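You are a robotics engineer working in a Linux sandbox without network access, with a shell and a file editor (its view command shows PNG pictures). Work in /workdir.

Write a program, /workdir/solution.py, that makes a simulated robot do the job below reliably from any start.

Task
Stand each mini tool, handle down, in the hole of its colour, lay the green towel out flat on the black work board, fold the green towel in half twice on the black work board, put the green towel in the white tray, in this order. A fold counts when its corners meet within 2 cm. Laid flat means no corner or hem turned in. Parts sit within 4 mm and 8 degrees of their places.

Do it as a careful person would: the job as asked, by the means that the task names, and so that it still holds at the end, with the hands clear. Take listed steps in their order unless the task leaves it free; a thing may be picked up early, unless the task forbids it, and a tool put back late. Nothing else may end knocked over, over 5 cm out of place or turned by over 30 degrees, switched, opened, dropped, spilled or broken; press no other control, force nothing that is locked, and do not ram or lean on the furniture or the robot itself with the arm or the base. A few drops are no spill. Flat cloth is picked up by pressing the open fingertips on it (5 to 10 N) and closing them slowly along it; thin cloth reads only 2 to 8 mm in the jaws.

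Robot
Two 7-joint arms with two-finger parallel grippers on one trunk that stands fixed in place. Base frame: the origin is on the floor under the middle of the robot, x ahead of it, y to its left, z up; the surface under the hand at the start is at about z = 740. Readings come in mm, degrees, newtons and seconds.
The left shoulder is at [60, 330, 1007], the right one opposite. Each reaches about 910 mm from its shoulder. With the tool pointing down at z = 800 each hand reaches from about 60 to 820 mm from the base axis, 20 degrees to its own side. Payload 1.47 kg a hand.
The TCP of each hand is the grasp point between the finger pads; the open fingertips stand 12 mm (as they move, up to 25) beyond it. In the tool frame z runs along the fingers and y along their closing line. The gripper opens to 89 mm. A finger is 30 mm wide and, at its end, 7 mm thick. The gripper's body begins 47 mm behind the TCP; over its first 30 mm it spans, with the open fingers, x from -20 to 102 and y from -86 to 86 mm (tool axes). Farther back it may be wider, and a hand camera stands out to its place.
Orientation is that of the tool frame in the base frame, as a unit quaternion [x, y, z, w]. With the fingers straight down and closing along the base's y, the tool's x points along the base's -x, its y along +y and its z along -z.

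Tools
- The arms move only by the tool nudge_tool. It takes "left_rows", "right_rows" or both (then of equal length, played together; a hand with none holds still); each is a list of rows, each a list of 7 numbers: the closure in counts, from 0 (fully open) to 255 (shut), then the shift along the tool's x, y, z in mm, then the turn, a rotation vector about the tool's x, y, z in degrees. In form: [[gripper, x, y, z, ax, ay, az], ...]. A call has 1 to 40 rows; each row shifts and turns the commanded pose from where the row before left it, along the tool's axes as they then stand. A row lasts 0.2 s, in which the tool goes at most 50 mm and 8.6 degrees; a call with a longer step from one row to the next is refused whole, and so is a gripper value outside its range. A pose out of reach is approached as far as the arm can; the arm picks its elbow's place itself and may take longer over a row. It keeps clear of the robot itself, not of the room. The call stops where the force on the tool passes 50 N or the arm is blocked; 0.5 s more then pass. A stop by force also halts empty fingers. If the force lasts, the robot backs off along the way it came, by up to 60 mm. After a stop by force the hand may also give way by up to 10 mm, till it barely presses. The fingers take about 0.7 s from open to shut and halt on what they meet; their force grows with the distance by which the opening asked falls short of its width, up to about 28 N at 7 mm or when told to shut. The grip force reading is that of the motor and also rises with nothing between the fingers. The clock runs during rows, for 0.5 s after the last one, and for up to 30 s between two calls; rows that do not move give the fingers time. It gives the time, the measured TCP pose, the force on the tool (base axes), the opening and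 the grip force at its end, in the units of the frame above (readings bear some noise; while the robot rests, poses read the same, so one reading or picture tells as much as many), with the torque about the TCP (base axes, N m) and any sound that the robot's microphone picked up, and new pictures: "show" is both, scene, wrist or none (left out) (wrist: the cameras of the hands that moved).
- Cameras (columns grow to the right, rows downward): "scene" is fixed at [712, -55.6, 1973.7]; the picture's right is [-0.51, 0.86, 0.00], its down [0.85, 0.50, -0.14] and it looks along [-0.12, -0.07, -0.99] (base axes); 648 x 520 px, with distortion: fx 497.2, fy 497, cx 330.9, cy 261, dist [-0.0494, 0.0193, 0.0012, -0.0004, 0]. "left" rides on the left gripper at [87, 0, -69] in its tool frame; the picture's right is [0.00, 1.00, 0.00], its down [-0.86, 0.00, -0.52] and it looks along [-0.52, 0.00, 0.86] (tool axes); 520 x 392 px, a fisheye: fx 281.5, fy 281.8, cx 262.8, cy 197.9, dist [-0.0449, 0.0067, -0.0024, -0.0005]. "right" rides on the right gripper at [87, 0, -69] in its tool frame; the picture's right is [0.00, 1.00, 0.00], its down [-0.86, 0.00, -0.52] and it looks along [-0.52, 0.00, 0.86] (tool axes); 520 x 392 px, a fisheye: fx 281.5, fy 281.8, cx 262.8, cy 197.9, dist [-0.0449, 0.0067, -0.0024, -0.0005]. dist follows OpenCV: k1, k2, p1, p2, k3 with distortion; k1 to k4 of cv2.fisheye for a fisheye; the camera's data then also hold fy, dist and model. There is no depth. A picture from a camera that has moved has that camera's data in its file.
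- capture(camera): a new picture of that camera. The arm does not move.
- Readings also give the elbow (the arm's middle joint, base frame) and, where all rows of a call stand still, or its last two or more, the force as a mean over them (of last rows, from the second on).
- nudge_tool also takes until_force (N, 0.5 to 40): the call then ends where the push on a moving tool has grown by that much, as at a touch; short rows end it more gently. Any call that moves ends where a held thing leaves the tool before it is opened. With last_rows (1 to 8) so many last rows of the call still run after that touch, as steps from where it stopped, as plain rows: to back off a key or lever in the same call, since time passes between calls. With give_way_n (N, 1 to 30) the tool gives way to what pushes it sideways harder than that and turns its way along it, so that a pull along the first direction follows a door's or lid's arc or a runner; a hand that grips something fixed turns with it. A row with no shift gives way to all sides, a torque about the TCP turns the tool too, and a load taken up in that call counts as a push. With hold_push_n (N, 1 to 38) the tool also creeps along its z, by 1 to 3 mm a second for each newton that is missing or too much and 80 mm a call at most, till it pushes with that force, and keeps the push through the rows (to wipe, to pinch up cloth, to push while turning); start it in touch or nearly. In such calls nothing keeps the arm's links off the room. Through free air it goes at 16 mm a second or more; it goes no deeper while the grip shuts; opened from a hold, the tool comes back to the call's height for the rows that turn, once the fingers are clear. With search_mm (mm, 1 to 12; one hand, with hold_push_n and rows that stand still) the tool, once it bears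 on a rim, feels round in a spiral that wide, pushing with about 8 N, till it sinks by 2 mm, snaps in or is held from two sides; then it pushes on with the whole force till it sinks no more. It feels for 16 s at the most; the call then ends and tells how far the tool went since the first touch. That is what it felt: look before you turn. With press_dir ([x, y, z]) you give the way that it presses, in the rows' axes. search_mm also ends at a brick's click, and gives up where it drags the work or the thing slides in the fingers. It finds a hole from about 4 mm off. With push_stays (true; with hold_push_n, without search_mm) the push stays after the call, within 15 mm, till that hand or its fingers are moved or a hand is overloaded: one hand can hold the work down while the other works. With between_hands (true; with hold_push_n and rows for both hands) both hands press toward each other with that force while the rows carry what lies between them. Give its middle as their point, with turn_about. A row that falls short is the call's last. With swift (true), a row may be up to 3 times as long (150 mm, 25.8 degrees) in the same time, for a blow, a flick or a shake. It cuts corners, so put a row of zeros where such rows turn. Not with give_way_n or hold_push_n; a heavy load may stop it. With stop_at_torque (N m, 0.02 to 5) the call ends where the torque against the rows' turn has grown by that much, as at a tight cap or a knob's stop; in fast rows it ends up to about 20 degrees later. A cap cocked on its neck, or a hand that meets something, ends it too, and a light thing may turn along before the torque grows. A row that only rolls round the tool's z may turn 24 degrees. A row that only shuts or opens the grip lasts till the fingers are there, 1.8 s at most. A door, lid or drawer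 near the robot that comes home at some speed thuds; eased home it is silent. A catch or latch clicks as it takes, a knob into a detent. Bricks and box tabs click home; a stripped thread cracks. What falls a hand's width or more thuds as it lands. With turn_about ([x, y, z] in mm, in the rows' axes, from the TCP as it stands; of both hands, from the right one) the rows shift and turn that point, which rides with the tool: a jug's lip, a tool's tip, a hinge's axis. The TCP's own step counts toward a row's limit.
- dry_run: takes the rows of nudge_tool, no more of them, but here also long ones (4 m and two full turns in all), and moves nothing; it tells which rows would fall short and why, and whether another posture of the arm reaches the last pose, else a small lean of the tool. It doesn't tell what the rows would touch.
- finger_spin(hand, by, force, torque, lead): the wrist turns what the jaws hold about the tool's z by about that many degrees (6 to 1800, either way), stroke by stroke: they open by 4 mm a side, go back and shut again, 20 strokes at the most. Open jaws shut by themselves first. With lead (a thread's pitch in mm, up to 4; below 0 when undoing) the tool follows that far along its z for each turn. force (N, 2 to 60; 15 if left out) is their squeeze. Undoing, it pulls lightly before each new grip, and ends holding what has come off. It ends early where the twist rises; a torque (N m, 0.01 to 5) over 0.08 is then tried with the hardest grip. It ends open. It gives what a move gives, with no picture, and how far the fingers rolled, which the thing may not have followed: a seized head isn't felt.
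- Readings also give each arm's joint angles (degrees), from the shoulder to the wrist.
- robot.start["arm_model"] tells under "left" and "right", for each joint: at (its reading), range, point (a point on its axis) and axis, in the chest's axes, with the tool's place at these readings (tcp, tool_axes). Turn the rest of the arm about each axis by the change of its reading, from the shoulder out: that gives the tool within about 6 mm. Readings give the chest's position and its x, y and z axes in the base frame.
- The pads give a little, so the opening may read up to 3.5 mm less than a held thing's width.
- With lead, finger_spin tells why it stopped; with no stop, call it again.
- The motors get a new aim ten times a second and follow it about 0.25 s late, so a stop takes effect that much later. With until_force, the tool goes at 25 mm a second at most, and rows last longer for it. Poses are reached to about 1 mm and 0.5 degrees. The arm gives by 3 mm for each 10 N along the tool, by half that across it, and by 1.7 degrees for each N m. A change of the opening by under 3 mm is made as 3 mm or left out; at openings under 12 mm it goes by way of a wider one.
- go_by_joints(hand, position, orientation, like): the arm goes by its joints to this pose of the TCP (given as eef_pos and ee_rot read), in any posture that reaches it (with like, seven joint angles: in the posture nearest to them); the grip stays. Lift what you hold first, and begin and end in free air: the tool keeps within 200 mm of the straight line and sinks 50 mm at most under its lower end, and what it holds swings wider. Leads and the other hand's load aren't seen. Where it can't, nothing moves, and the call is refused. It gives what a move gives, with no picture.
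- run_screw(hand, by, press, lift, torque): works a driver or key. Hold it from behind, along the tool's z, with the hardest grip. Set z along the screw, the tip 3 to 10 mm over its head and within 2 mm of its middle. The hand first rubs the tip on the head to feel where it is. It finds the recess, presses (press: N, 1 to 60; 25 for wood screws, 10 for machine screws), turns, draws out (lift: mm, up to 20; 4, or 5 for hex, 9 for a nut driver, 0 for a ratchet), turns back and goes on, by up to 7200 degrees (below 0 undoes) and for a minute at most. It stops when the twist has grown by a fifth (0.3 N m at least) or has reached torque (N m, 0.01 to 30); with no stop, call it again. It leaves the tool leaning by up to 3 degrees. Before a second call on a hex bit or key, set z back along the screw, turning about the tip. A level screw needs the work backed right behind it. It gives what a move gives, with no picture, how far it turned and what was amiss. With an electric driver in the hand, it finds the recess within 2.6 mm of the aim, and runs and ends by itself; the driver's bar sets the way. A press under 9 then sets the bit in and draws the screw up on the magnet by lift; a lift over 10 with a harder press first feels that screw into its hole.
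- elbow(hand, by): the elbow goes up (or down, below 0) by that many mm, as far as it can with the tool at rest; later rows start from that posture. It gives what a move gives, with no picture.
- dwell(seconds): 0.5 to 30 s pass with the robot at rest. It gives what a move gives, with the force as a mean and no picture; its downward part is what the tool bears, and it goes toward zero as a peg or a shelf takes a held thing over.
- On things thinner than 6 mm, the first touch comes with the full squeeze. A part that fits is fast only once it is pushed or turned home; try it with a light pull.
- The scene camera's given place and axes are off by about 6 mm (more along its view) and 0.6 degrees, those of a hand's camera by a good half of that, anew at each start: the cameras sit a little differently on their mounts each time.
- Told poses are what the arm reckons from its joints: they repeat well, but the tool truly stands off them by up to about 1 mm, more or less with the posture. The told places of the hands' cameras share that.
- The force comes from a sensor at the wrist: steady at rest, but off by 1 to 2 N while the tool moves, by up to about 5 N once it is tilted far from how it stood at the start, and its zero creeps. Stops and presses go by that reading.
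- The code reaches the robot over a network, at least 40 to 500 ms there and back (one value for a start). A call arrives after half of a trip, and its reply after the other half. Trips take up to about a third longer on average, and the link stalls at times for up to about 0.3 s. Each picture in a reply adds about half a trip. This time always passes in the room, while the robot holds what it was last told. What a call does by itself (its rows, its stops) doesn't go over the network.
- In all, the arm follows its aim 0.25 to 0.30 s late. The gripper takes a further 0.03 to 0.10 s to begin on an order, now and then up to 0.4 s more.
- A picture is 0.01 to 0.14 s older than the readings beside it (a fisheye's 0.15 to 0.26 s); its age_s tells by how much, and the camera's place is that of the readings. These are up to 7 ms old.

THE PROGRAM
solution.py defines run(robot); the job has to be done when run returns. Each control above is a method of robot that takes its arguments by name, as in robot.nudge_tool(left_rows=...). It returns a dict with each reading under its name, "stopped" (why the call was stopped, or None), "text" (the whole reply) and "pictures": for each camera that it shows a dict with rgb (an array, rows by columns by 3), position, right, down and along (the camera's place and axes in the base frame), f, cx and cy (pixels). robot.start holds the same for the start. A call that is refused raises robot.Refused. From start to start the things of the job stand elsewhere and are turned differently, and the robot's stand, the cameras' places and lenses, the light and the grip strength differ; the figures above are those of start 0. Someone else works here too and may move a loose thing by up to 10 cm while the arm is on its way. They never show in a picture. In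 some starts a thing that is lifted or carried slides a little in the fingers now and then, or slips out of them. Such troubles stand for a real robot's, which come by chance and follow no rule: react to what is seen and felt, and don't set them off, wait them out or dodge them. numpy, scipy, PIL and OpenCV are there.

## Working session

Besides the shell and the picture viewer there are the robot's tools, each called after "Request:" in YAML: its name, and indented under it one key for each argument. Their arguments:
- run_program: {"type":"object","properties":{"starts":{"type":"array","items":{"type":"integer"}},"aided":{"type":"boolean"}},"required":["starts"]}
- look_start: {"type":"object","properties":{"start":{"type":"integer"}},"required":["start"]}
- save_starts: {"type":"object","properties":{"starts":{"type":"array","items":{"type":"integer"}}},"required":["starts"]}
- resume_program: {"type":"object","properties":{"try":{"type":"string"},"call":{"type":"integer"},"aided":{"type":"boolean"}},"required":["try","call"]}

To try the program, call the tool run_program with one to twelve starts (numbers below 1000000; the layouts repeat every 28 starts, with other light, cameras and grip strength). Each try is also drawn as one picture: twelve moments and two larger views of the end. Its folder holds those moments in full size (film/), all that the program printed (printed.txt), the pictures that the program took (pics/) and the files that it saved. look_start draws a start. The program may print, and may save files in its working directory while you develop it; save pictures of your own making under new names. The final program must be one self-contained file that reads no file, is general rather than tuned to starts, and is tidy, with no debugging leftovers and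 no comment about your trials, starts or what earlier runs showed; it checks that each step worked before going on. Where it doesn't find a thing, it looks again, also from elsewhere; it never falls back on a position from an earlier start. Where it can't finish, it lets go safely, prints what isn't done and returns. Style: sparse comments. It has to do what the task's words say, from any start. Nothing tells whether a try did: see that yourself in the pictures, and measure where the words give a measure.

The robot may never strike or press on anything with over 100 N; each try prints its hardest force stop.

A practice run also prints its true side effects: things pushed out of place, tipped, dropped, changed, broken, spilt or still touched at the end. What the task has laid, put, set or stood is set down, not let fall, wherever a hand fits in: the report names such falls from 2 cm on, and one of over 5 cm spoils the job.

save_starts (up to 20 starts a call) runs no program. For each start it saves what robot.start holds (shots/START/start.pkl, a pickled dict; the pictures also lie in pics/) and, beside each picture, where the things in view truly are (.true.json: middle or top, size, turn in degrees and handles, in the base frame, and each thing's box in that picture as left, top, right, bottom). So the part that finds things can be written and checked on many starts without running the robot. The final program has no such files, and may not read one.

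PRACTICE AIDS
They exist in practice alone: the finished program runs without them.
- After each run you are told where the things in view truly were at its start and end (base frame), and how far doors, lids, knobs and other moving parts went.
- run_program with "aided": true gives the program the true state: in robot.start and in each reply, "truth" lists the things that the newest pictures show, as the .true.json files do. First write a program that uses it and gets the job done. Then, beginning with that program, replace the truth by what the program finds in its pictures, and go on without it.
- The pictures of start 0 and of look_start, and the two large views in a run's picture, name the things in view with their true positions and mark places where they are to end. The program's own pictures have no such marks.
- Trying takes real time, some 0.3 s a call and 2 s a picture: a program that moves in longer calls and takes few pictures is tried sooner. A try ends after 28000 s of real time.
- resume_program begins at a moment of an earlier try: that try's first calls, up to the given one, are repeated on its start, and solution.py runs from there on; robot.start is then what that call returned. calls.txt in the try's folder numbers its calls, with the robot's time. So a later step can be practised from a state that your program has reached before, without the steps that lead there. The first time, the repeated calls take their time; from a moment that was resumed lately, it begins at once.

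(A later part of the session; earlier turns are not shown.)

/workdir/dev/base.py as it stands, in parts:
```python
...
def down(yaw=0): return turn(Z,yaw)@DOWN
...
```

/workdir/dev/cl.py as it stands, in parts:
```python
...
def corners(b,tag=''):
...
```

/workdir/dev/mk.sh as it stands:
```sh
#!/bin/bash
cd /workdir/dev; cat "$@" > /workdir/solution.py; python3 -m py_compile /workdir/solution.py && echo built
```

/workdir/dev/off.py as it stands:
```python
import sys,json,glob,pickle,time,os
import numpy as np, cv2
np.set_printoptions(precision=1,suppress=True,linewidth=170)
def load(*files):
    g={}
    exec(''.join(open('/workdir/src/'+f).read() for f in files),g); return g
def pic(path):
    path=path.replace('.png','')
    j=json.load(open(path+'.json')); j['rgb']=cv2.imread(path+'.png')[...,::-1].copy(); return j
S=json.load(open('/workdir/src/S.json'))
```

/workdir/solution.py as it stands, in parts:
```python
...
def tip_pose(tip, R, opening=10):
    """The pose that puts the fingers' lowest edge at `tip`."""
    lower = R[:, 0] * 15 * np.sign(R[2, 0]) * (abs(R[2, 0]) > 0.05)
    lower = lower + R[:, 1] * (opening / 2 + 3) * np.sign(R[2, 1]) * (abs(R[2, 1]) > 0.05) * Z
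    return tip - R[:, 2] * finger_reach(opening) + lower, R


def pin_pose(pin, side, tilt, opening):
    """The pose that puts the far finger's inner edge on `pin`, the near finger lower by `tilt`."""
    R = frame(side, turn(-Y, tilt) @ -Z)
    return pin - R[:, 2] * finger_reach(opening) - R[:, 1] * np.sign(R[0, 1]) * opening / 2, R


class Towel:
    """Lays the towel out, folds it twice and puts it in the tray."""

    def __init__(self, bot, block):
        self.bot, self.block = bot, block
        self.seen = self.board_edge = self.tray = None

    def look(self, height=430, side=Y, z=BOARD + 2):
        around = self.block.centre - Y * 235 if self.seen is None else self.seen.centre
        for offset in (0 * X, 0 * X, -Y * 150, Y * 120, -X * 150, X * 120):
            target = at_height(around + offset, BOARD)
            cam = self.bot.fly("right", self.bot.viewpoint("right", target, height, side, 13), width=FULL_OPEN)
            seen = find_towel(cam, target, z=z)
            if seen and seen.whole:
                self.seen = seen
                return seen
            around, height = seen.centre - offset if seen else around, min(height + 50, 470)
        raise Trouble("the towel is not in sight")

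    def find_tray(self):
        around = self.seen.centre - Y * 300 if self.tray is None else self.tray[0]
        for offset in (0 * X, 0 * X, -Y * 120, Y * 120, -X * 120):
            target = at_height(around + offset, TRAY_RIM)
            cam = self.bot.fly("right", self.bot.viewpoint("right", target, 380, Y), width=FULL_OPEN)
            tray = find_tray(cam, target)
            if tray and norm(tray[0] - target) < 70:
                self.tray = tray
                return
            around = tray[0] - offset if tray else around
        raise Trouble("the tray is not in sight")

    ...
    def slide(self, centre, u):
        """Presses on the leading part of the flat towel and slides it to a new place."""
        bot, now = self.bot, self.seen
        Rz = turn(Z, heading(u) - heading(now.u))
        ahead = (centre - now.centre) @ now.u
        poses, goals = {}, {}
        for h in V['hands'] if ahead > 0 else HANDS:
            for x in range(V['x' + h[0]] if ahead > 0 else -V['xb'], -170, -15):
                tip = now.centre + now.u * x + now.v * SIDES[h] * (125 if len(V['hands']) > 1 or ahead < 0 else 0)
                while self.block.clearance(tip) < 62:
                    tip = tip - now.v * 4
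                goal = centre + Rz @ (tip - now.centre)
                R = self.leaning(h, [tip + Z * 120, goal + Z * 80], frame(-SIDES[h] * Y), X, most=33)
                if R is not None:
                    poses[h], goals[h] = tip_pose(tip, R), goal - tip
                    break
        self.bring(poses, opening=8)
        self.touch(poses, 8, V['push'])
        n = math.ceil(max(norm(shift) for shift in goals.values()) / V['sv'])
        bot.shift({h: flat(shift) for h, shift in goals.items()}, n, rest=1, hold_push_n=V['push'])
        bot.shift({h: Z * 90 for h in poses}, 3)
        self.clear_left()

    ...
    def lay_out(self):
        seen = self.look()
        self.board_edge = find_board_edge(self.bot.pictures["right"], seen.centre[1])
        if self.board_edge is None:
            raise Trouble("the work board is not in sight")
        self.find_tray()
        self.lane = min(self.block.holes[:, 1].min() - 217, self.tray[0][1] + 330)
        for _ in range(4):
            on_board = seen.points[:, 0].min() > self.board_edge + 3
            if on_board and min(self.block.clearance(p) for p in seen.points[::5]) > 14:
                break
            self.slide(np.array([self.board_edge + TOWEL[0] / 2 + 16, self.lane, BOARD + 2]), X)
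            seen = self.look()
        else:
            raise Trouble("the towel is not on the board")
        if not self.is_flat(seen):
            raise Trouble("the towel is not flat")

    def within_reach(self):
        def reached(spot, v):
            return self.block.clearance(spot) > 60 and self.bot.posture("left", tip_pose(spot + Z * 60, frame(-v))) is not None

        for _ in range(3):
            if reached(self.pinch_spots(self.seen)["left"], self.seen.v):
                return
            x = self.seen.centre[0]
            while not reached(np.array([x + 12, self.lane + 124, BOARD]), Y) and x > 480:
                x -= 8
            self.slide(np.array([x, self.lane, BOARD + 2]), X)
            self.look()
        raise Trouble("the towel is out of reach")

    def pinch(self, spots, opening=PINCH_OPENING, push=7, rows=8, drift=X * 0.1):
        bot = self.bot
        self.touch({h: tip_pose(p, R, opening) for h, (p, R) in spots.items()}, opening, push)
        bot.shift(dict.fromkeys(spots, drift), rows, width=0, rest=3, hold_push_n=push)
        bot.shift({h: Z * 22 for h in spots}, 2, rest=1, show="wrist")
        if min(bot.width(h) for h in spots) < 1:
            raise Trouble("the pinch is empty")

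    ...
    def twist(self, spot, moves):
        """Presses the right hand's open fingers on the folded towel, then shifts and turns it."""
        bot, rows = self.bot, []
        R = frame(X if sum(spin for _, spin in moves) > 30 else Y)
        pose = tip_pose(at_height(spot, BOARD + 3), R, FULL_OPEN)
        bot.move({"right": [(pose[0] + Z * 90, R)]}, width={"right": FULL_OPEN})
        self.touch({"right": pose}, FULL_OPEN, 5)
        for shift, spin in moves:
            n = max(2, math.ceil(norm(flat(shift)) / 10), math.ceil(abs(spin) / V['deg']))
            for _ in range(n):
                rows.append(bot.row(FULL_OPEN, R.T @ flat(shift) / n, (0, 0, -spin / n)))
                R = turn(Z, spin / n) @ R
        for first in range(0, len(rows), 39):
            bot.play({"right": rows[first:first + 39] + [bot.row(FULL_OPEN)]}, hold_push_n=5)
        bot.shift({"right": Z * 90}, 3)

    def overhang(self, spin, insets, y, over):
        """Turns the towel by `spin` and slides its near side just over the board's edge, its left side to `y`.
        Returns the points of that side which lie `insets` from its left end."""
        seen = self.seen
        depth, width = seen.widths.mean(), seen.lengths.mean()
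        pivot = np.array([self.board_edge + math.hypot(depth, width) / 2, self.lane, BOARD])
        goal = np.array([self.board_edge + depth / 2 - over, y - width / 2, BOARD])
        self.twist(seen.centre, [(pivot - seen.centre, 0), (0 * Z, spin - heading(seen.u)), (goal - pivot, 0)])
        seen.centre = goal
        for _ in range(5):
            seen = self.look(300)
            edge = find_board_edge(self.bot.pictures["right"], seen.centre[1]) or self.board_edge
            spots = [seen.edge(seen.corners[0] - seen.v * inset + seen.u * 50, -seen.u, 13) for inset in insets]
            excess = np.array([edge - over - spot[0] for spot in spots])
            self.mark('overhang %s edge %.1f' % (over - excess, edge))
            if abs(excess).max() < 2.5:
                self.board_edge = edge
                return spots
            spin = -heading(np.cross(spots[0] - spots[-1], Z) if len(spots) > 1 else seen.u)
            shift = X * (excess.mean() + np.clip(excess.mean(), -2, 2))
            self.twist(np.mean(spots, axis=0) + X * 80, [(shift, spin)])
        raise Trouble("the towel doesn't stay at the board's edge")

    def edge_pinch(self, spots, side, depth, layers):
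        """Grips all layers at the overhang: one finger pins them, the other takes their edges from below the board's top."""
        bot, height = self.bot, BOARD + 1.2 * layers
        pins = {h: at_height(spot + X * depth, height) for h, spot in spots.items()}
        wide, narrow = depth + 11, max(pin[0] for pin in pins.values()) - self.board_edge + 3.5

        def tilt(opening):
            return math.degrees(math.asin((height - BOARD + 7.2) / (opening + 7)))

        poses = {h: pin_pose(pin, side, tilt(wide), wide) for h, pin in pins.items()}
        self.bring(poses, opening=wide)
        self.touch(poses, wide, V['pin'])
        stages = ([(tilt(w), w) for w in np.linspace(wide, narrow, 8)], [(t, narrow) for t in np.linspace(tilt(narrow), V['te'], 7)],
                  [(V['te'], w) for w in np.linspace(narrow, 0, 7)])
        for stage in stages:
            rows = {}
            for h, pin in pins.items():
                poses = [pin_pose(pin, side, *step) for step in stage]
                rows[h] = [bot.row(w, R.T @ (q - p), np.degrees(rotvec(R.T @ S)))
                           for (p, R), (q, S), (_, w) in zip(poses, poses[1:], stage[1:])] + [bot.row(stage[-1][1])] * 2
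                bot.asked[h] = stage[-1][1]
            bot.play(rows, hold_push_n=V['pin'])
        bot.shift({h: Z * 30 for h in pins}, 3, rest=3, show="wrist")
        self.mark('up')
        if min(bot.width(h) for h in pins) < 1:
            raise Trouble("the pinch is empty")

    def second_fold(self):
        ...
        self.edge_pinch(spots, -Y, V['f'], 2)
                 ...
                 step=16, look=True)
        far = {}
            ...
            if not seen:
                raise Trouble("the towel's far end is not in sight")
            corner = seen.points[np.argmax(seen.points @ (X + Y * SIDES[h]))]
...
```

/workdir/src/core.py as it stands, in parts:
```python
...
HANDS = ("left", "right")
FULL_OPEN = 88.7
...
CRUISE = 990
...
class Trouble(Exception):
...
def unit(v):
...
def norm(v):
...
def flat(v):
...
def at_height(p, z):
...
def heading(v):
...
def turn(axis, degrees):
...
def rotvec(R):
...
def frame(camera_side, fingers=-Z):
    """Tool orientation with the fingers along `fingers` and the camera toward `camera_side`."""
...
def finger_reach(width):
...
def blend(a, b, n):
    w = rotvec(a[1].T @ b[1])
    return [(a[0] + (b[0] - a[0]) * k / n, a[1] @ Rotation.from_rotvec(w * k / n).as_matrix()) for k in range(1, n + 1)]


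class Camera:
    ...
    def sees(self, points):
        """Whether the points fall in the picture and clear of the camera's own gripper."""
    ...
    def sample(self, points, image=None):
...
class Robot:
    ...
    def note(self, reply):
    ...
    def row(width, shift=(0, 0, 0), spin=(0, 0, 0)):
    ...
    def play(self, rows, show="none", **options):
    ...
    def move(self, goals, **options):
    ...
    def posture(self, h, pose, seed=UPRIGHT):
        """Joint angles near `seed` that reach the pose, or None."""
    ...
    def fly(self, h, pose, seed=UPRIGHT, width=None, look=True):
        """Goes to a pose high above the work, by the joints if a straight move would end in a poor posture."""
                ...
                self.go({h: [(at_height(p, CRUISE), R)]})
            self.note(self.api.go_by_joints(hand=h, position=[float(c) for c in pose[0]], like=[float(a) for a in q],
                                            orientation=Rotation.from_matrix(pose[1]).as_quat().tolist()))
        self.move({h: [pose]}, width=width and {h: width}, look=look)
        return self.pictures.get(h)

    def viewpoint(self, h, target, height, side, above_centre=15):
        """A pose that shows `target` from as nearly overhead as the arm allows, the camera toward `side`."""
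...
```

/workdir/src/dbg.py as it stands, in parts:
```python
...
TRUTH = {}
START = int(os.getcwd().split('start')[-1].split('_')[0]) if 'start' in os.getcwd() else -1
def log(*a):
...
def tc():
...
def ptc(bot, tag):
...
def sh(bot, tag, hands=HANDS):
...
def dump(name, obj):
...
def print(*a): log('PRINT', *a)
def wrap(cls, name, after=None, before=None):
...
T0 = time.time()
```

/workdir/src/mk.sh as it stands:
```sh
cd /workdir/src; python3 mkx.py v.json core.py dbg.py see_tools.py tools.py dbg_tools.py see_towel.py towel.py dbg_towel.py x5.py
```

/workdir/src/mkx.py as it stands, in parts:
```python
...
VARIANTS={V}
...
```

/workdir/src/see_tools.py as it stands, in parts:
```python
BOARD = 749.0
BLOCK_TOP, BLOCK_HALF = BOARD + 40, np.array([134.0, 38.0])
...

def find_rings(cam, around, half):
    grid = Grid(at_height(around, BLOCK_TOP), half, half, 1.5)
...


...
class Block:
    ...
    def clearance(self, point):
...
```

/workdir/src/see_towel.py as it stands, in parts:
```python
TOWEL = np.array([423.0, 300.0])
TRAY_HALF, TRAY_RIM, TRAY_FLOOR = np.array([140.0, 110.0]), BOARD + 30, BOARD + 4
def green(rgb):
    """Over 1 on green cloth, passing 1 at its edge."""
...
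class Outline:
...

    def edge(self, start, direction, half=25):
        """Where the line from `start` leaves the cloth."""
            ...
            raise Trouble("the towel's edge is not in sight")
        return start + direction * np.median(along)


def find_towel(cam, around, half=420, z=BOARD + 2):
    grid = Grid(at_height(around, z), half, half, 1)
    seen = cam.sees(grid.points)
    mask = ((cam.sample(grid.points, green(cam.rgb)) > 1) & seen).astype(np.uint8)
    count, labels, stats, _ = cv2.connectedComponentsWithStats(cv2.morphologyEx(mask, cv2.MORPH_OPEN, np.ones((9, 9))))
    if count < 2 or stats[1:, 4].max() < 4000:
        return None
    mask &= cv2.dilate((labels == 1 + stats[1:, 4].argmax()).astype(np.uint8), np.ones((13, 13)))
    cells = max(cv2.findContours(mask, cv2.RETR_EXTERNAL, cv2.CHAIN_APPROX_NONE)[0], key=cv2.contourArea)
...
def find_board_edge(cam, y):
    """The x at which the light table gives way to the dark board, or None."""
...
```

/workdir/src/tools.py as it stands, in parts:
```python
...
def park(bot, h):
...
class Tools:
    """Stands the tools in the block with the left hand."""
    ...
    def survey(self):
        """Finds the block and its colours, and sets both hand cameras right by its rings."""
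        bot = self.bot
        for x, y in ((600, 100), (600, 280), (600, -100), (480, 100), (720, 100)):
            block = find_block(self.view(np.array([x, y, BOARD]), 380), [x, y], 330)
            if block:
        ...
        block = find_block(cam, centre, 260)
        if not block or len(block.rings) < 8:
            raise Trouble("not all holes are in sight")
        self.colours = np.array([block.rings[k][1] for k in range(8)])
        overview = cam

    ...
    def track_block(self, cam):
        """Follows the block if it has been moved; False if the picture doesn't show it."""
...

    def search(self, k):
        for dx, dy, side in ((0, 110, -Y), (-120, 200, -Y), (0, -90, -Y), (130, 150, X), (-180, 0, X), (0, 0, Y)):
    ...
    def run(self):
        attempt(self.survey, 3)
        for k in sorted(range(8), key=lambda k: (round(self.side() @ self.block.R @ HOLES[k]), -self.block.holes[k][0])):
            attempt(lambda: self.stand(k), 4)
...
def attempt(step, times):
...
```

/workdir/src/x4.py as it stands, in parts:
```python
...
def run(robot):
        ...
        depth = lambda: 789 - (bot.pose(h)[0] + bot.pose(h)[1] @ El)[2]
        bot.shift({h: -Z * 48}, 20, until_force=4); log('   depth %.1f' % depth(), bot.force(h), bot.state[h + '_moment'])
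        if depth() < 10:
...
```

```bash
cd /workdir/src; cp towel.py towel_v2.py; cp tools.py tools_v2.py; cp core.py core_v2.py; cp see_towel.py see_towel_v2.py; cp see_tools.py see_tools_v2.py
cat > towel.py <<'E'


PINCH_OPENING = 50
SIDES = {"left": 1, "right": -1}


def tip_pose(tip, R, opening=10):
    """The pose that puts the fingers' lowest edge at `tip`."""
    lower = R[:, 0] * 15 * np.sign(R[2, 0]) * (abs(R[2, 0]) > 0.05)
    lower = lower + R[:, 1] * (opening / 2 + 3) * np.sign(R[2, 1]) * (abs(R[2, 1]) > 0.05) * Z
    return tip - R[:, 2] * finger_reach(opening) + lower, R


def pin_pose(pin, side, tilt, opening):
    """The pose that puts the far finger's inner edge on `pin`, the near finger lower by `tilt`."""
    R = frame(side, turn(-Y, tilt) @ -Z)
    return pin - R[:, 2] * finger_reach(opening) - R[:, 1] * np.sign(R[0, 1]) * opening / 2, R


class Towel:
    """Lays the towel out, folds it twice and puts it in the tray."""

    def __init__(self, bot, tools):
        self.bot, self.tools = bot, tools
        self.seen = self.board_edge = self.tray = self.lane = None
        self.doubted = np.zeros(3)

    @property
    def block(self):
        return self.tools.block

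    def mark(self, tag):
        pass

    def look(self, around=None, height=430, z=BOARD + 2):
        if around is None:
            around = self.block.centre - Y * 235 if self.seen is None else self.seen.centre
        for offset in (0 * X, 0 * X, -Y * 150, Y * 120, -X * 150, X * 120):
            target = at_height(around + offset, BOARD)
            cam = self.bot.fly("right", self.bot.viewpoint("right", target, height, Y, 13), width=FULL_OPEN)
            seen = find_towel(cam, target, z=z)
            if seen and seen.whole:
                self.seen = seen
                return seen
            around, height = seen.centre - offset if seen else around, min(height + 50, 470)
        raise Trouble("the towel is not in sight")

    def find_tray(self):
        around = self.seen.centre - Y * 300 if self.tray is None else self.tray[0]
        for offset in (0 * X, 0 * X, -Y * 120, Y * 120, -X * 120):
            target = at_height(around + offset, TRAY_RIM)
            cam = self.bot.fly("right", self.bot.viewpoint("right", target, 380, Y), width=FULL_OPEN)
            tray = find_tray(cam, target)
            if tray and norm(tray[0] - target) < 70:
                self.tray = tray
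                return
            around = tray[0] - offset if tray else around
        raise Trouble("the tray is not in sight")

    def leaning(self, h, tips, R, toward, most=45):
        """`R` with the fingers tipped `toward` just enough to reach all `tips`, or None."""
        for lean in range(0, most + 1, 3):
            S = turn(np.cross(-Z, toward), lean) @ R
            if all(self.bot.posture(h, tip_pose(tip, S)) is not None for tip in tips):
                return S
        return None

    def bring(self, poses, opening):
        """Brings the hands, one after the other, over the given poses, and checks that the towel is still there."""
        bot = self.bot
        for h in sorted(poses, reverse=True):
            p, R = poses[h]
            high = at_height(p, CRUISE) - Y * 90 * (h == "right" and len(poses) > 1)
            while bot.posture(h, (high, R)) is None:
                high = high + unit(flat(bot.arms[h].shoulder - high)) * 20
            bot.fly(h, (high, R), look=False)
        bot.move({h: [(p + Z * 120, R)] for h, (p, R) in poses.items()}, width=dict.fromkeys(poses, opening), look=True)
        self.mark('shown %s' % [self.seen.mismatch(bot.pictures[h]) for h in poses])
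        if norm(self.seen.centre - self.doubted) > 5 and min(self.seen.mismatch(bot.pictures[h]) for h in poses) > 0.2:
            self.doubted = self.seen.centre
            raise Trouble("the towel may have been moved")

    def touch(self, poses, opening, push):
        bot = self.bot
        bot.move({h: [(p + Z * 35, R), (p + Z * 2, R)] for h, (p, R) in poses.items()}, width=dict.fromkeys(poses, opening))
        bot.shift(dict.fromkeys(poses, 0 * Z), 5, hold_push_n=push)

    def drag(self, poses, shifts):
        """Presses on the towel and draws it along."""
        self.touch(poses, 8, 4)
        n = math.ceil(max(norm(shift) for shift in shifts.values()) / 10)
        self.bot.shift({h: flat(shift) for h, shift in shifts.items()}, n, rest=1, hold_push_n=4)
        self.bot.shift(dict.fromkeys(poses, Z * 90), 3)

    def free(self):
        """Draws the towel out from under the block while the left hand lifts that a little. False if it lay free."""
        near, far = self.look().corners[1:3]
        u = unit(far - near)
        v = np.cross(Z, u)
        hem = min(np.linspace(near, far, 80) + v * TOWEL[1], key=self.block.clearance)
        depth = -self.block.clearance(hem)
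        self.mark('depth %.1f' % depth)
        if depth < -1:
            return False
        tip = (near + far) / 2 + v * 35
        tip = tip + u * np.clip((hem - tip) @ u, -120, 120)
        R = self.leaning("right", [tip + Z * 120], frame(Y), X)
        if R is None:
            raise Trouble("the towel is out of reach")
        poses = {"right": tip_pose(tip, R)}
        self.bring(poses, 8)
        self.tools.lift_block()
        try:
            self.drag(poses, {"right": -v * (depth + 18)})
        finally:
            self.tools.lower_block()
        return True

    def slide(self, centre, u):
        """Presses on the leading part of the flat towel and slides it to a new place."""
        now = self.seen
        Rz = turn(Z, heading(u) - heading(now.u))
        ahead = (centre - now.centre) @ now.u > 0
        poses, shifts = {}, {}
        for h in HANDS:
            for x in range({"left": 90, "right": 120}[h] if ahead else -110, -170, -15):
                tip = now.centre + now.u * x + now.v * SIDES[h] * 125
                while self.block.clearance(tip) < 62:
                    tip = tip - now.v * 4
                goal = centre + Rz @ (tip - now.centre)
                R = self.leaning(h, [tip + Z * 120, goal + Z * 80], frame(-SIDES[h] * Y), X, most=33)
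                if R is not None:
                    poses[h], shifts[h] = tip_pose(tip, R), goal - tip
                    break
        if not poses:
            raise Trouble("the towel is out of reach")
        self.bring(poses, 8)
        self.drag(poses, shifts)
        self.clear_left()
        self.look(centre)

    def clear_left(self):
        p, R = self.bot.pose("left")
        if p[1] < self.block.centre[1]:
            away = (np.array([400, self.block.centre[1] + 40, CRUISE]), frame(-Y))
            self.bot.move({"left": [(at_height(p + unit(flat(away[0] - p)) * 20, max(p[2], 935)), R), away]})

    def pinch_spots(self):
        middle, v = self.seen.centre + self.seen.u * V['b1'], self.seen.v
        return {"left": middle + v * 124, "right": middle - v * 134}

    def is_flat(self):
        seen = self.seen
        return (abs(seen.lengths - TOWEL[0]).max() < 22 and abs(seen.widths - TOWEL[1]).max() < 18
                and seen.area > 0.94 * TOWEL.prod())

    def lay_out(self):
        self.look()
        self.board_edge = find_board_edge(self.bot.pictures["right"], self.seen.centre[1])
        if self.board_edge is None:
            raise Trouble("the work board is not in sight")
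        self.find_tray()
        self.lane = min(self.block.holes[:, 1].min() - 217, self.tray[0][1] + 330)
        for _ in range(4):
            points = self.seen.points[::5]
            if points[:, 0].min() > self.board_edge + 3 and min(map(self.block.clearance, points)) > 14 and self.is_flat():
                return
            self.slide(np.array([self.board_edge + TOWEL[0] / 2 + 16, self.lane, BOARD + 2]), X)
        raise Trouble("the towel doesn't lie flat on the board")

    def within_reach(self):
        def reached(spot, v):
            return self.block.clearance(spot) > 60 and self.bot.posture("left", tip_pose(spot + Z * 60, frame(-v))) is not None

        for _ in range(3):
            if reached(self.pinch_spots()["left"], self.seen.v):
                return
            x = self.seen.centre[0]
            while not reached(np.array([x + 12, self.lane + 124, BOARD]), Y) and x > 480:
                x -= 8
            self.slide(np.array([x, self.lane, BOARD + 2]), X)
        raise Trouble("the towel is out of reach")

    def pinch(self, spots):
        """Pinches up the top layer and lifts it a little."""
        bot = self.bot
        poses = {h: tip_pose(tip, R, PINCH_OPENING) for h, (tip, R) in spots.items()}
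        self.bring(poses, PINCH_OPENING)
        self.touch(poses, PINCH_OPENING, 7)
        bot.shift(dict.fromkeys(spots, X * 0.1), 8, width=0, rest=3, hold_push_n=7)
        bot.shift(dict.fromkeys(spots, Z * 22), 2, rest=1)
        self.mark('up')
        if min(bot.width(h) for h in spots) < 1:
            raise Trouble("the pinch is empty")

    def first_fold(self):
        """Lifts the towel by its middle line, sweeps the hanging halves until they trail, and lays them down."""
        bot = self.bot
        self.within_reach()
        spots = {h: (tip, frame(-SIDES[h] * self.seen.v)) for h, tip in self.pinch_spots().items()}
        self.pinch(spots)
        bot.move({h: [tip_pose(tip + Z * 205 - X * 70, R)] for h, (tip, R) in spots.items()}, step=20)
        span, paths = norm(spots["left"][0] - spots["right"][0]), {}
        for h in HANDS:
            end, R = np.array([self.board_edge + 210, self.lane - 5 + SIDES[h] * span / 2, BOARD + 1]), frame(-SIDES[h] * Y)
            S = self.leaning(h, [end + X * 22 + Z * 90], R, X)
            paths[h] = [tip_pose(end - X * back + Z * up, S if back < 200 else R)
                        for back, up in ((290, 198), (160, 156), (77, 84), (12, 22), (0, 7))]
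        bot.move({h: path[:1] + path[:1] * 3 for h, path in paths.items()}, step=22)
        bot.move({h: path[1:] + path[-1:] * 3 for h, path in paths.items()}, step=18)
        self.mark('laid')
        bot.shift(dict.fromkeys(HANDS, X * 8), 2, width=32)
        bot.move({h: [(bot.pose(h)[0] + shift, bot.pose(h)[1]) for shift in ([22, 0, 10], [14, 0, 60])] for h in HANDS}, step=18)
        self.clear_left()
        self.look(np.array([self.board_edge + 125, self.lane, BOARD]), 330)

    def twist(self, spot, moves):
        """Presses the right hand's open fingers on the folded towel, then shifts and turns it."""
        bot, rows = self.bot, []
        R = frame(X if sum(spin for _, spin in moves) > 30 else Y)
        pose = tip_pose(at_height(spot, BOARD + 3), R, FULL_OPEN)
        bot.move({"right": [(pose[0] + Z * 90, R)]}, width={"right": FULL_OPEN})
        self.touch({"right": pose}, FULL_OPEN, 5)
        for shift, spin in moves:
            n = max(2, math.ceil(norm(flat(shift)) / 10), math.ceil(abs(spin) / 6))
            for _ in range(n):
                rows.append(bot.row(FULL_OPEN, R.T @ flat(shift) / n, (0, 0, -spin / n)))
                R = turn(Z, spin / n) @ R
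        for first in range(0, len(rows), 39):
            bot.play({"right": rows[first:first + 39] + [bot.row(FULL_OPEN)]}, hold_push_n=5)
        bot.shift({"right": Z * 90}, 3)

    def overhang(self, spin, insets, y, over):
        """Turns the towel lengthwise by `spin` and slides its near side `over` the board's edge, its left side to `y`.
        Returns the points of that side which lie `insets` from its left end."""
        seen = self.seen
        width, depth = sorted([seen.widths.mean(), seen.lengths.mean()])
        goal = np.array([self.board_edge + depth / 2 - over, y - width / 2, BOARD])
        if seen.lengths.mean() < seen.widths.mean():
            pivot = np.array([self.board_edge + math.hypot(depth, width) / 2, self.lane, BOARD])
            self.twist(seen.centre, [(pivot - seen.centre, 0), (0 * Z, spin - heading(seen.u)), (goal - pivot, 0)])
        elif norm(flat(goal - seen.centre)) > 15:
            self.twist(seen.centre, [(goal - seen.centre, -heading(seen.u))])
        for _ in range(5):
            seen = self.look(goal, 300)
            edge = find_board_edge(self.bot.pictures["right"], seen.centre[1]) or self.board_edge
            spots = [seen.edge(seen.corners[0] - seen.v * inset + seen.u * 50, -seen.u) for inset in insets]
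            excess = np.array([edge - over - spot[0] for spot in spots])
            self.mark('overhang %s edge %.1f' % (over - excess, edge))
            if abs(excess).max() < 2.5:
                self.board_edge = edge
                return spots
            spin = -heading(np.cross(spots[0] - spots[-1], Z) if len(spots) > 1 else seen.u)
            shift = X * (excess.mean() + np.clip(excess.mean(), -2, 2))
            self.twist(np.mean(spots, axis=0) + X * 80, [(shift, spin)])
        raise Trouble("the towel doesn't stay at the board's edge")

    def edge_pinch(self, spots, side, depth, layers):
        """Grips all layers at the overhang: one finger pins them, the other takes their edges from below the board's top."""
        bot, height = self.bot, BOARD + 1.2 * layers
        pins = {h: at_height(spot + X * depth, height) for h, spot in spots.items()}
        wide, narrow = depth + 11, max(pin[0] for pin in pins.values()) - self.board_edge + 3.5

        def tilt(opening):
            return math.degrees(math.asin((height - BOARD + 7.2) / (opening + 7)))

        poses = {h: pin_pose(pin, side, tilt(wide), wide) for h, pin in pins.items()}
        self.bring(poses, wide)
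        self.touch(poses, wide, 7)
        stages = ([(tilt(w), w) for w in np.linspace(wide, narrow, 8)], [(t, narrow) for t in np.linspace(tilt(narrow), 2, 7)],
                  [(2, w) for w in np.linspace(narrow, 0, 7)])
        for stage in stages:
            rows = {}
            for h, pin in pins.items():
                poses = [pin_pose(pin, side, *step) for step in stage]
                rows[h] = [bot.row(w, R.T @ (q - p), np.degrees(rotvec(R.T @ S)))
                           for (p, R), (q, S), (_, w) in zip(poses, poses[1:], stage[1:])] + [bot.row(stage[-1][1])] * 2
                bot.asked[h] = stage[-1][1]
            bot.play(rows, hold_push_n=7)
        self.mark('shut')
        bot.shift(dict.fromkeys(pins, Z * 30), 3, rest=3, show="wrist")
        self.mark('up')
        if min(bot.width(h) for h in pins) < 1:
            raise Trouble("the pinch is empty")

    def far_hem(self, near, half):
        """The points of the lying far hem that the hands belong on, from their pictures."""
        far = {}
        for h, point in near.items():
            seen = find_towel(self.bot.pictures[h], point - X * 15, half)
            if not seen:
                raise Trouble("the towel's far end is not in sight")
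            corner = seen.points[np.argmax(seen.points @ (X + Y * SIDES[h]))]
            far[h] = at_height(seen.edge(corner - Y * SIDES[h] * V['in' + h[0]] - X * 30, X), BOARD)
        self.mark('far %s' % list(far.values()))
        return far

    def second_fold(self):
        """Takes the near hem's two layers in both hands and lays them on the far hem."""
        bot, R = self.bot, frame(-Y)
        insets = (V['inl'], min(self.seen.lengths.mean(), self.seen.widths.mean()) - V['inr'])
        spots = dict(zip(HANDS, self.overhang(-90, insets, self.block.holes[:, 1].min() - V['gap'], V['over'])))
        self.edge_pinch(spots, -Y, V['f'], 2)
        tips = {h: at_height(bot.pose(h)[0] - Y * SIDES[h], BOARD) for h in HANDS}
        bot.move({h: [tip_pose(tip + Z * 110, R), tip_pose(tip + Z * V['H'] - X * 15, R)] for h, tip in tips.items()},
                 step=16, look=True)
        far = {h: tip + X * 185 for h, tip in tips.items()}
        for half, path in V['paths']:
            far = self.far_hem(far, half)
            v = unit(far["left"] - far["right"])
            u, R = np.cross(v, Z), frame(-v)
            ends = {"left": far["left"] + v * V['dy'] + u * V['dx']}
            ends["right"] = ends["left"] - v * norm(tips["left"] - tips["right"])
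            leans = {h: self.leaning(h, [end + u * 11 + Z * 50], R, X) for h, end in ends.items()}
            bot.move({h: [tip_pose(end - u * back + Z * up, R if up > 60 else leans[h]) for back, up in path]
                      for h, end in ends.items()}, step=V['step'], look=True)
        self.mark('laid')
        bot.shift(dict.fromkeys(HANDS, u * V['adv']), 4, width=V['rel'], rest=2)
        bot.shift(dict.fromkeys(HANDS, Z * 70 - u * 8), 6)
        self.clear_left()
        self.look((ends["left"] + ends["right"]) / 2 - u * 75, 300, BOARD + 4)

    def into_tray(self):
        """Takes the folded towel by all four layers next to its corners and lays it in the tray."""
        bot = self.bot
        self.find_tray()
        spot = self.overhang(90, [V['in3']], np.clip(-100, self.lane + 40, self.lane + 92), V['over3'])[0]
        self.edge_pinch({"right": spot}, Y, V['f3'], 4)
        u = self.tray[1]
        v, hang = np.cross(Z, u), self.seen.lengths.mean() - 18
        end = at_height(self.tray[0], TRAY_FLOOR) - u * (self.seen.lengths.mean() / 2 - 30)
        end = end + v * (self.seen.widths.mean() / 2 - V['in3'])
        R = frame(v)
        S = self.leaning("right", [end + u * (hang + 10) + Z * (hang + 45)], R, u)
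        tip = at_height(bot.pose("right")[0], BOARD)
        path = [(tip + Z * 120 + X * 40, R), (tip + Z * (hang + 45) + X * 150, R), (end + u * (hang + 10) + Z * (hang + 45), S)]
        bot.move({"right": [tip_pose(*step) for step in path]}, step=20, look=True)
        self.mark('over')
        path = [(end + u * (hang * a) + Z * (hang * b + 6), S if b > 0.5 else R) for a, b in ((1.04, 1), (0.75, 0.84), (0.35, 0.45), (0.08, 0.1), (0, 0))]
        bot.move({"right": [tip_pose(*step) for step in path]}, step=14, look=True)
        self.mark('laid')
        bot.shift({"right": -u * 18}, 4, width=36, rest=2)
        bot.shift({"right": Z * 90 + u * 5}, 6)
        self.look(self.tray[0], 330, TRAY_FLOOR + 5)
E
python3 - <<'E'
import re
p='see_towel.py'; s=open(p).read()
s=s.replace('def edge(self, start, direction, half=25):','def edge(self, start, direction, half=13):')
s=s.replace('''        return start + direction * np.median(along)
''','''        return start + direction * np.median(along)

    def mismatch(self, cam):
        """The share of the edge in view that a later picture doesn't show in its place."""
        edge = self.points[::5, None]
        outward = (edge - self.centre) / np.linalg.norm(edge - self.centre, axis=-1, keepdims=True)
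        pairs = edge + outward * np.array([-14, 14])[:, None]
        cloth = cam.sample(pairs, green(cam.rgb)) > 1
        in_view = cam.sees(pairs).all(1) & (np.linalg.norm(edge[:, 0, :2] - cam.pos[:2], axis=1) < 260)
        return round(float(((cloth != [True, False]).any(1) & in_view).sum() / max(in_view.sum(), 20)), 2)
''')
open(p,'w').write(s)

p='tools.py'; s=open(p).read()
s=s.replace('''        bot = self.bot
        for x, y in ((600, 100)''','''        bot = self.bot
        bot.mount_error.update(dict.fromkeys(HANDS, np.zeros(6)))
        for x, y in ((600, 100)''')
s=s.replace('''        if not block or len(block.rings) < 8:
            raise Trouble("not all holes are in sight")
        self.colours = np.array([block.rings[k][1] for k in range(8)])
''','''        if not block:
            raise Trouble("the holes are not in sight")
        self.colours = np.array([ring_colour(cam, hole) for hole in block.holes])
''')
s=s.replace('''    def search(self, k):''','''    def lift_block(self):
        bot = self.bot
        for _ in range(3):
            block = self.block
            p, R = at_height(block.centre, BOARD + 31), frame(-block.R[:, 0] * np.sign(block.R[0, 0]))
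            bot.fly("left", (at_height(p - X * 60, CRUISE), R), width=FULL_OPEN, look=False)
            bot.move({"left": [(p + Z * 110, R)]}, look=True)
            if self.track_block(bot.pictures["left"]) and norm(self.block.centre - block.centre) < 4:
                break
        bot.move({"left": [(p + Z * 30, R)]}, step=30)
        bot.shift({"left": -Z * 30}, 6, until_force=8)
        if bot.pose("left")[0][2] < p[2] + 5:
            bot.shift({"left": 0 * Z}, 4, width=60, rest=2)
        if abs(bot.width("left") - 2 * BLOCK_HALF[1]) > 5:
            self.lower_block()
            raise Trouble("the block can't be gripped")
        bot.shift({"left": Z * 10}, 4)

    def lower_block(self):
        bot = self.bot
        bot.shift({"left": Z * (BOARD + 28 - bot.pose("left")[0][2])}, 10, until_force=9)
        bot.shift({"left": Z}, 3, width=FULL_OPEN, rest=2)
        bot.shift({"left": Z * 60}, 4)
        park(bot, "left")

    def search(self, k):''')
s=s.replace('''        attempt(self.survey, 3)
        for k in''','''        for k in''')
open(p,'w').write(s)

p='see_tools.py'; s=open(p).read()
s=s.replace('''def find_rings(cam, around, half):''','''def ring_colour(cam, centre):
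    out = np.array([turn(Z, angle) @ X for angle in range(0, 360, 10)])
    return np.median(cam.sample(centre + out[:, None] * 11.75).reshape(-1, 3).astype(np.float32), axis=0)


def find_rings(cam, around, half):''')
open(p,'w').write(s)

p='core.py'; s=open(p).read()
s=s.replace('''            self.note(self.api.go_by_joints(hand=h, position=[float(c) for c in pose[0]], like=[float(a) for a in q],
                                            orientation=Rotation.from_matrix(pose[1]).as_quat().tolist()))
''','''            try:
                self.note(self.api.go_by_joints(hand=h, position=[float(c) for c in pose[0]], like=[float(a) for a in q],
                                                orientation=Rotation.from_matrix(pose[1]).as_quat().tolist()))
            except self.api.Refused:
                print("No way by the joints; going straight.")
''')
open(p,'w').write(s)
E
cat > x5.py <<'E'

V = dict(b1=2, over=13, inl=18, inr=30, gap=62, over3=18, f=34, H=185, adv=22, rel=40, in3=50, f3=31, tools=0, tray=1, dx=0, dy=0, step=7,
         paths=[(100, [(145, 160), (126, 135), (106, 115)]), (60, [(86, 95), (72, 50), (44, 22), (19, 9)])])
def run(robot):
    V.update(VARIANTS[START]); log(VARIANTS[START])
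    bot = Robot(robot); tools = Tools(bot); T = Towel(bot, tools)
    attempt(tools.survey, 3)
    for _ in range(3):
        if not T.free(): break
        attempt(tools.survey, 3)
    park(bot, 'right')
    try:
        V['tools'] and tools.run()
    except Trouble:
        import traceback; log(traceback.format_exc()[-500:]); park(bot, 'left')
    T.lay_out(); T.first_fold(); T.second_fold(); V['tray'] and T.into_tray()
E
cat > dbg_towel.py <<'E'

def gaps():
    t = tc(); f = lambda a, b: (t[a] - t[b])[:2].astype(int).tolist()
    return 'fold1 %s %s fold2 MAX %d rel %s' % (f(3, 0), f(2, 1), max(norm(a - b) for a in t for b in t), (t - t[3])[:3].astype(int).tolist())
def _mark(s, tag):
    if tag == 'up': sh(s.bot, '  raised')
    if tag == 'shut': sh(s.bot, '  closed')
    ptc(s.bot, '  ' + tag)
Towel.mark = _mark
def _lk(s, r, *a, **k):
    t = tc(); log('  look t', s.bot.state['t'], 'centre', r.centre[:2], 'yaw %.1f' % heading(r.u), r.lengths, r.widths, 'area %.3f' % (r.area / TOWEL.prod()), 'true', t[:, :2].astype(int).tolist(), 'err', (r.centre - t.mean(0))[:2])
wrap(Towel, 'look', _lk)
wrap(Towel, 'find_tray', lambda s, r: log('  tray', s.tray[0][:2], '%.0f' % heading(s.tray[1]), 'true', TRUTH.get('white tray', {}).get('centre'), 'edge', s.board_edge))
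wrap(Towel, 'slide', None, lambda s, c, u: log(' SLIDE', (c - s.seen.centre)[:2], 'turn %.0f' % -heading(s.seen.u), 'to', c[:2]))
wrap(Towel, 'first_fold', lambda s, r: log('GAP1', gaps().split('fold2')[0], s.seen.lengths.round(), s.seen.widths.round()))
wrap(Towel, 'second_fold', lambda s, r: log('GAP2', gaps().split('fold2')[1], s.seen.lengths.round(), s.seen.widths.round()))
wrap(Towel, 'into_tray', lambda s, r: log('GAP3', gaps().split('fold2')[1], s.seen.lengths.round(), s.seen.widths.round(), 't', int(s.bot.state['t']), 'real', int(time.time() - T0)))
wrap(Tools, 'lift_block', lambda s, r: sh(s.bot, 'LIFTED', ['left']))
wrap(Tools, 'lower_block', lambda s, r: log('LOWERED', TRUTH.get('tool block', {}).get('centre'), TRUTH.get('tool block', {}).get('yaw')))
E
python3 - <<'E'
import json
# layouts 7,9,14,27,8 pinned; 24,0,22,3,26 near; 12, 5
st=[147,149,154,167,148,164,140,162,143,166,152,145]
json.dump({s:{'tools':1} for s in st},open('/workdir/src/v.json','w'))
print([s%28 for s in st])
E
sh mk.sh; cat ../dev/fake.py | head -30
```

```text
[7, 9, 14, 27, 8, 24, 0, 22, 3, 26, 12, 5]
built [147, 149, 154, 167, 148, 164, 140, 162, 143, 166, 152, 145]
```

```bash
cd /workdir; ls runs/034_start118/pics | head -20; python3 - <<'E'
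import sys; sys.path.insert(0,'dev')
from off import *
g=load('core.py','see_tools.py','tools.py','see_towel.py','towel.py')
for f in sorted(glob.glob('runs/034_start118/pics/*left.png')):
    cam=g['Camera'](pic(f),88.7)
    b=g['find_block'](cam,[640,93],260)
    print(f[-14:], b and (len(b.rings), b.centre), b and np.array([g['ring_colour'](cam,h) for h in b.holes]).astype(int).tolist())
E
pip list 2>/dev/null | grep -i -E "flake|lint"
```

```text
000_left.json
000_left.png
000_right.json
000_right.png
000_scene.json
000_scene.png
003_left.json
003_left.png
004_left.json
004_left.png
005_left.json
005_left.png
s/000_left.png None None
s/003_left.png (8, array([638.1,  94.9, 789. ])) [[209, 158, 68], [111, 137, 77], [233, 210, 189], [163, 60, 48], [192, 120, 134], [64, 82, 128], [107, 63, 98], [172, 95, 43]]
s/004_left.png (7, array([640.6,  97.4, 789. ])) [[184, 132, 58], [94, 120, 67], [204, 186, 168], [138, 49, 39], [156, 95, 107], [55, 61, 91], [77, 45, 54], [126, 66, 35]]
s/005_left.png None None
```

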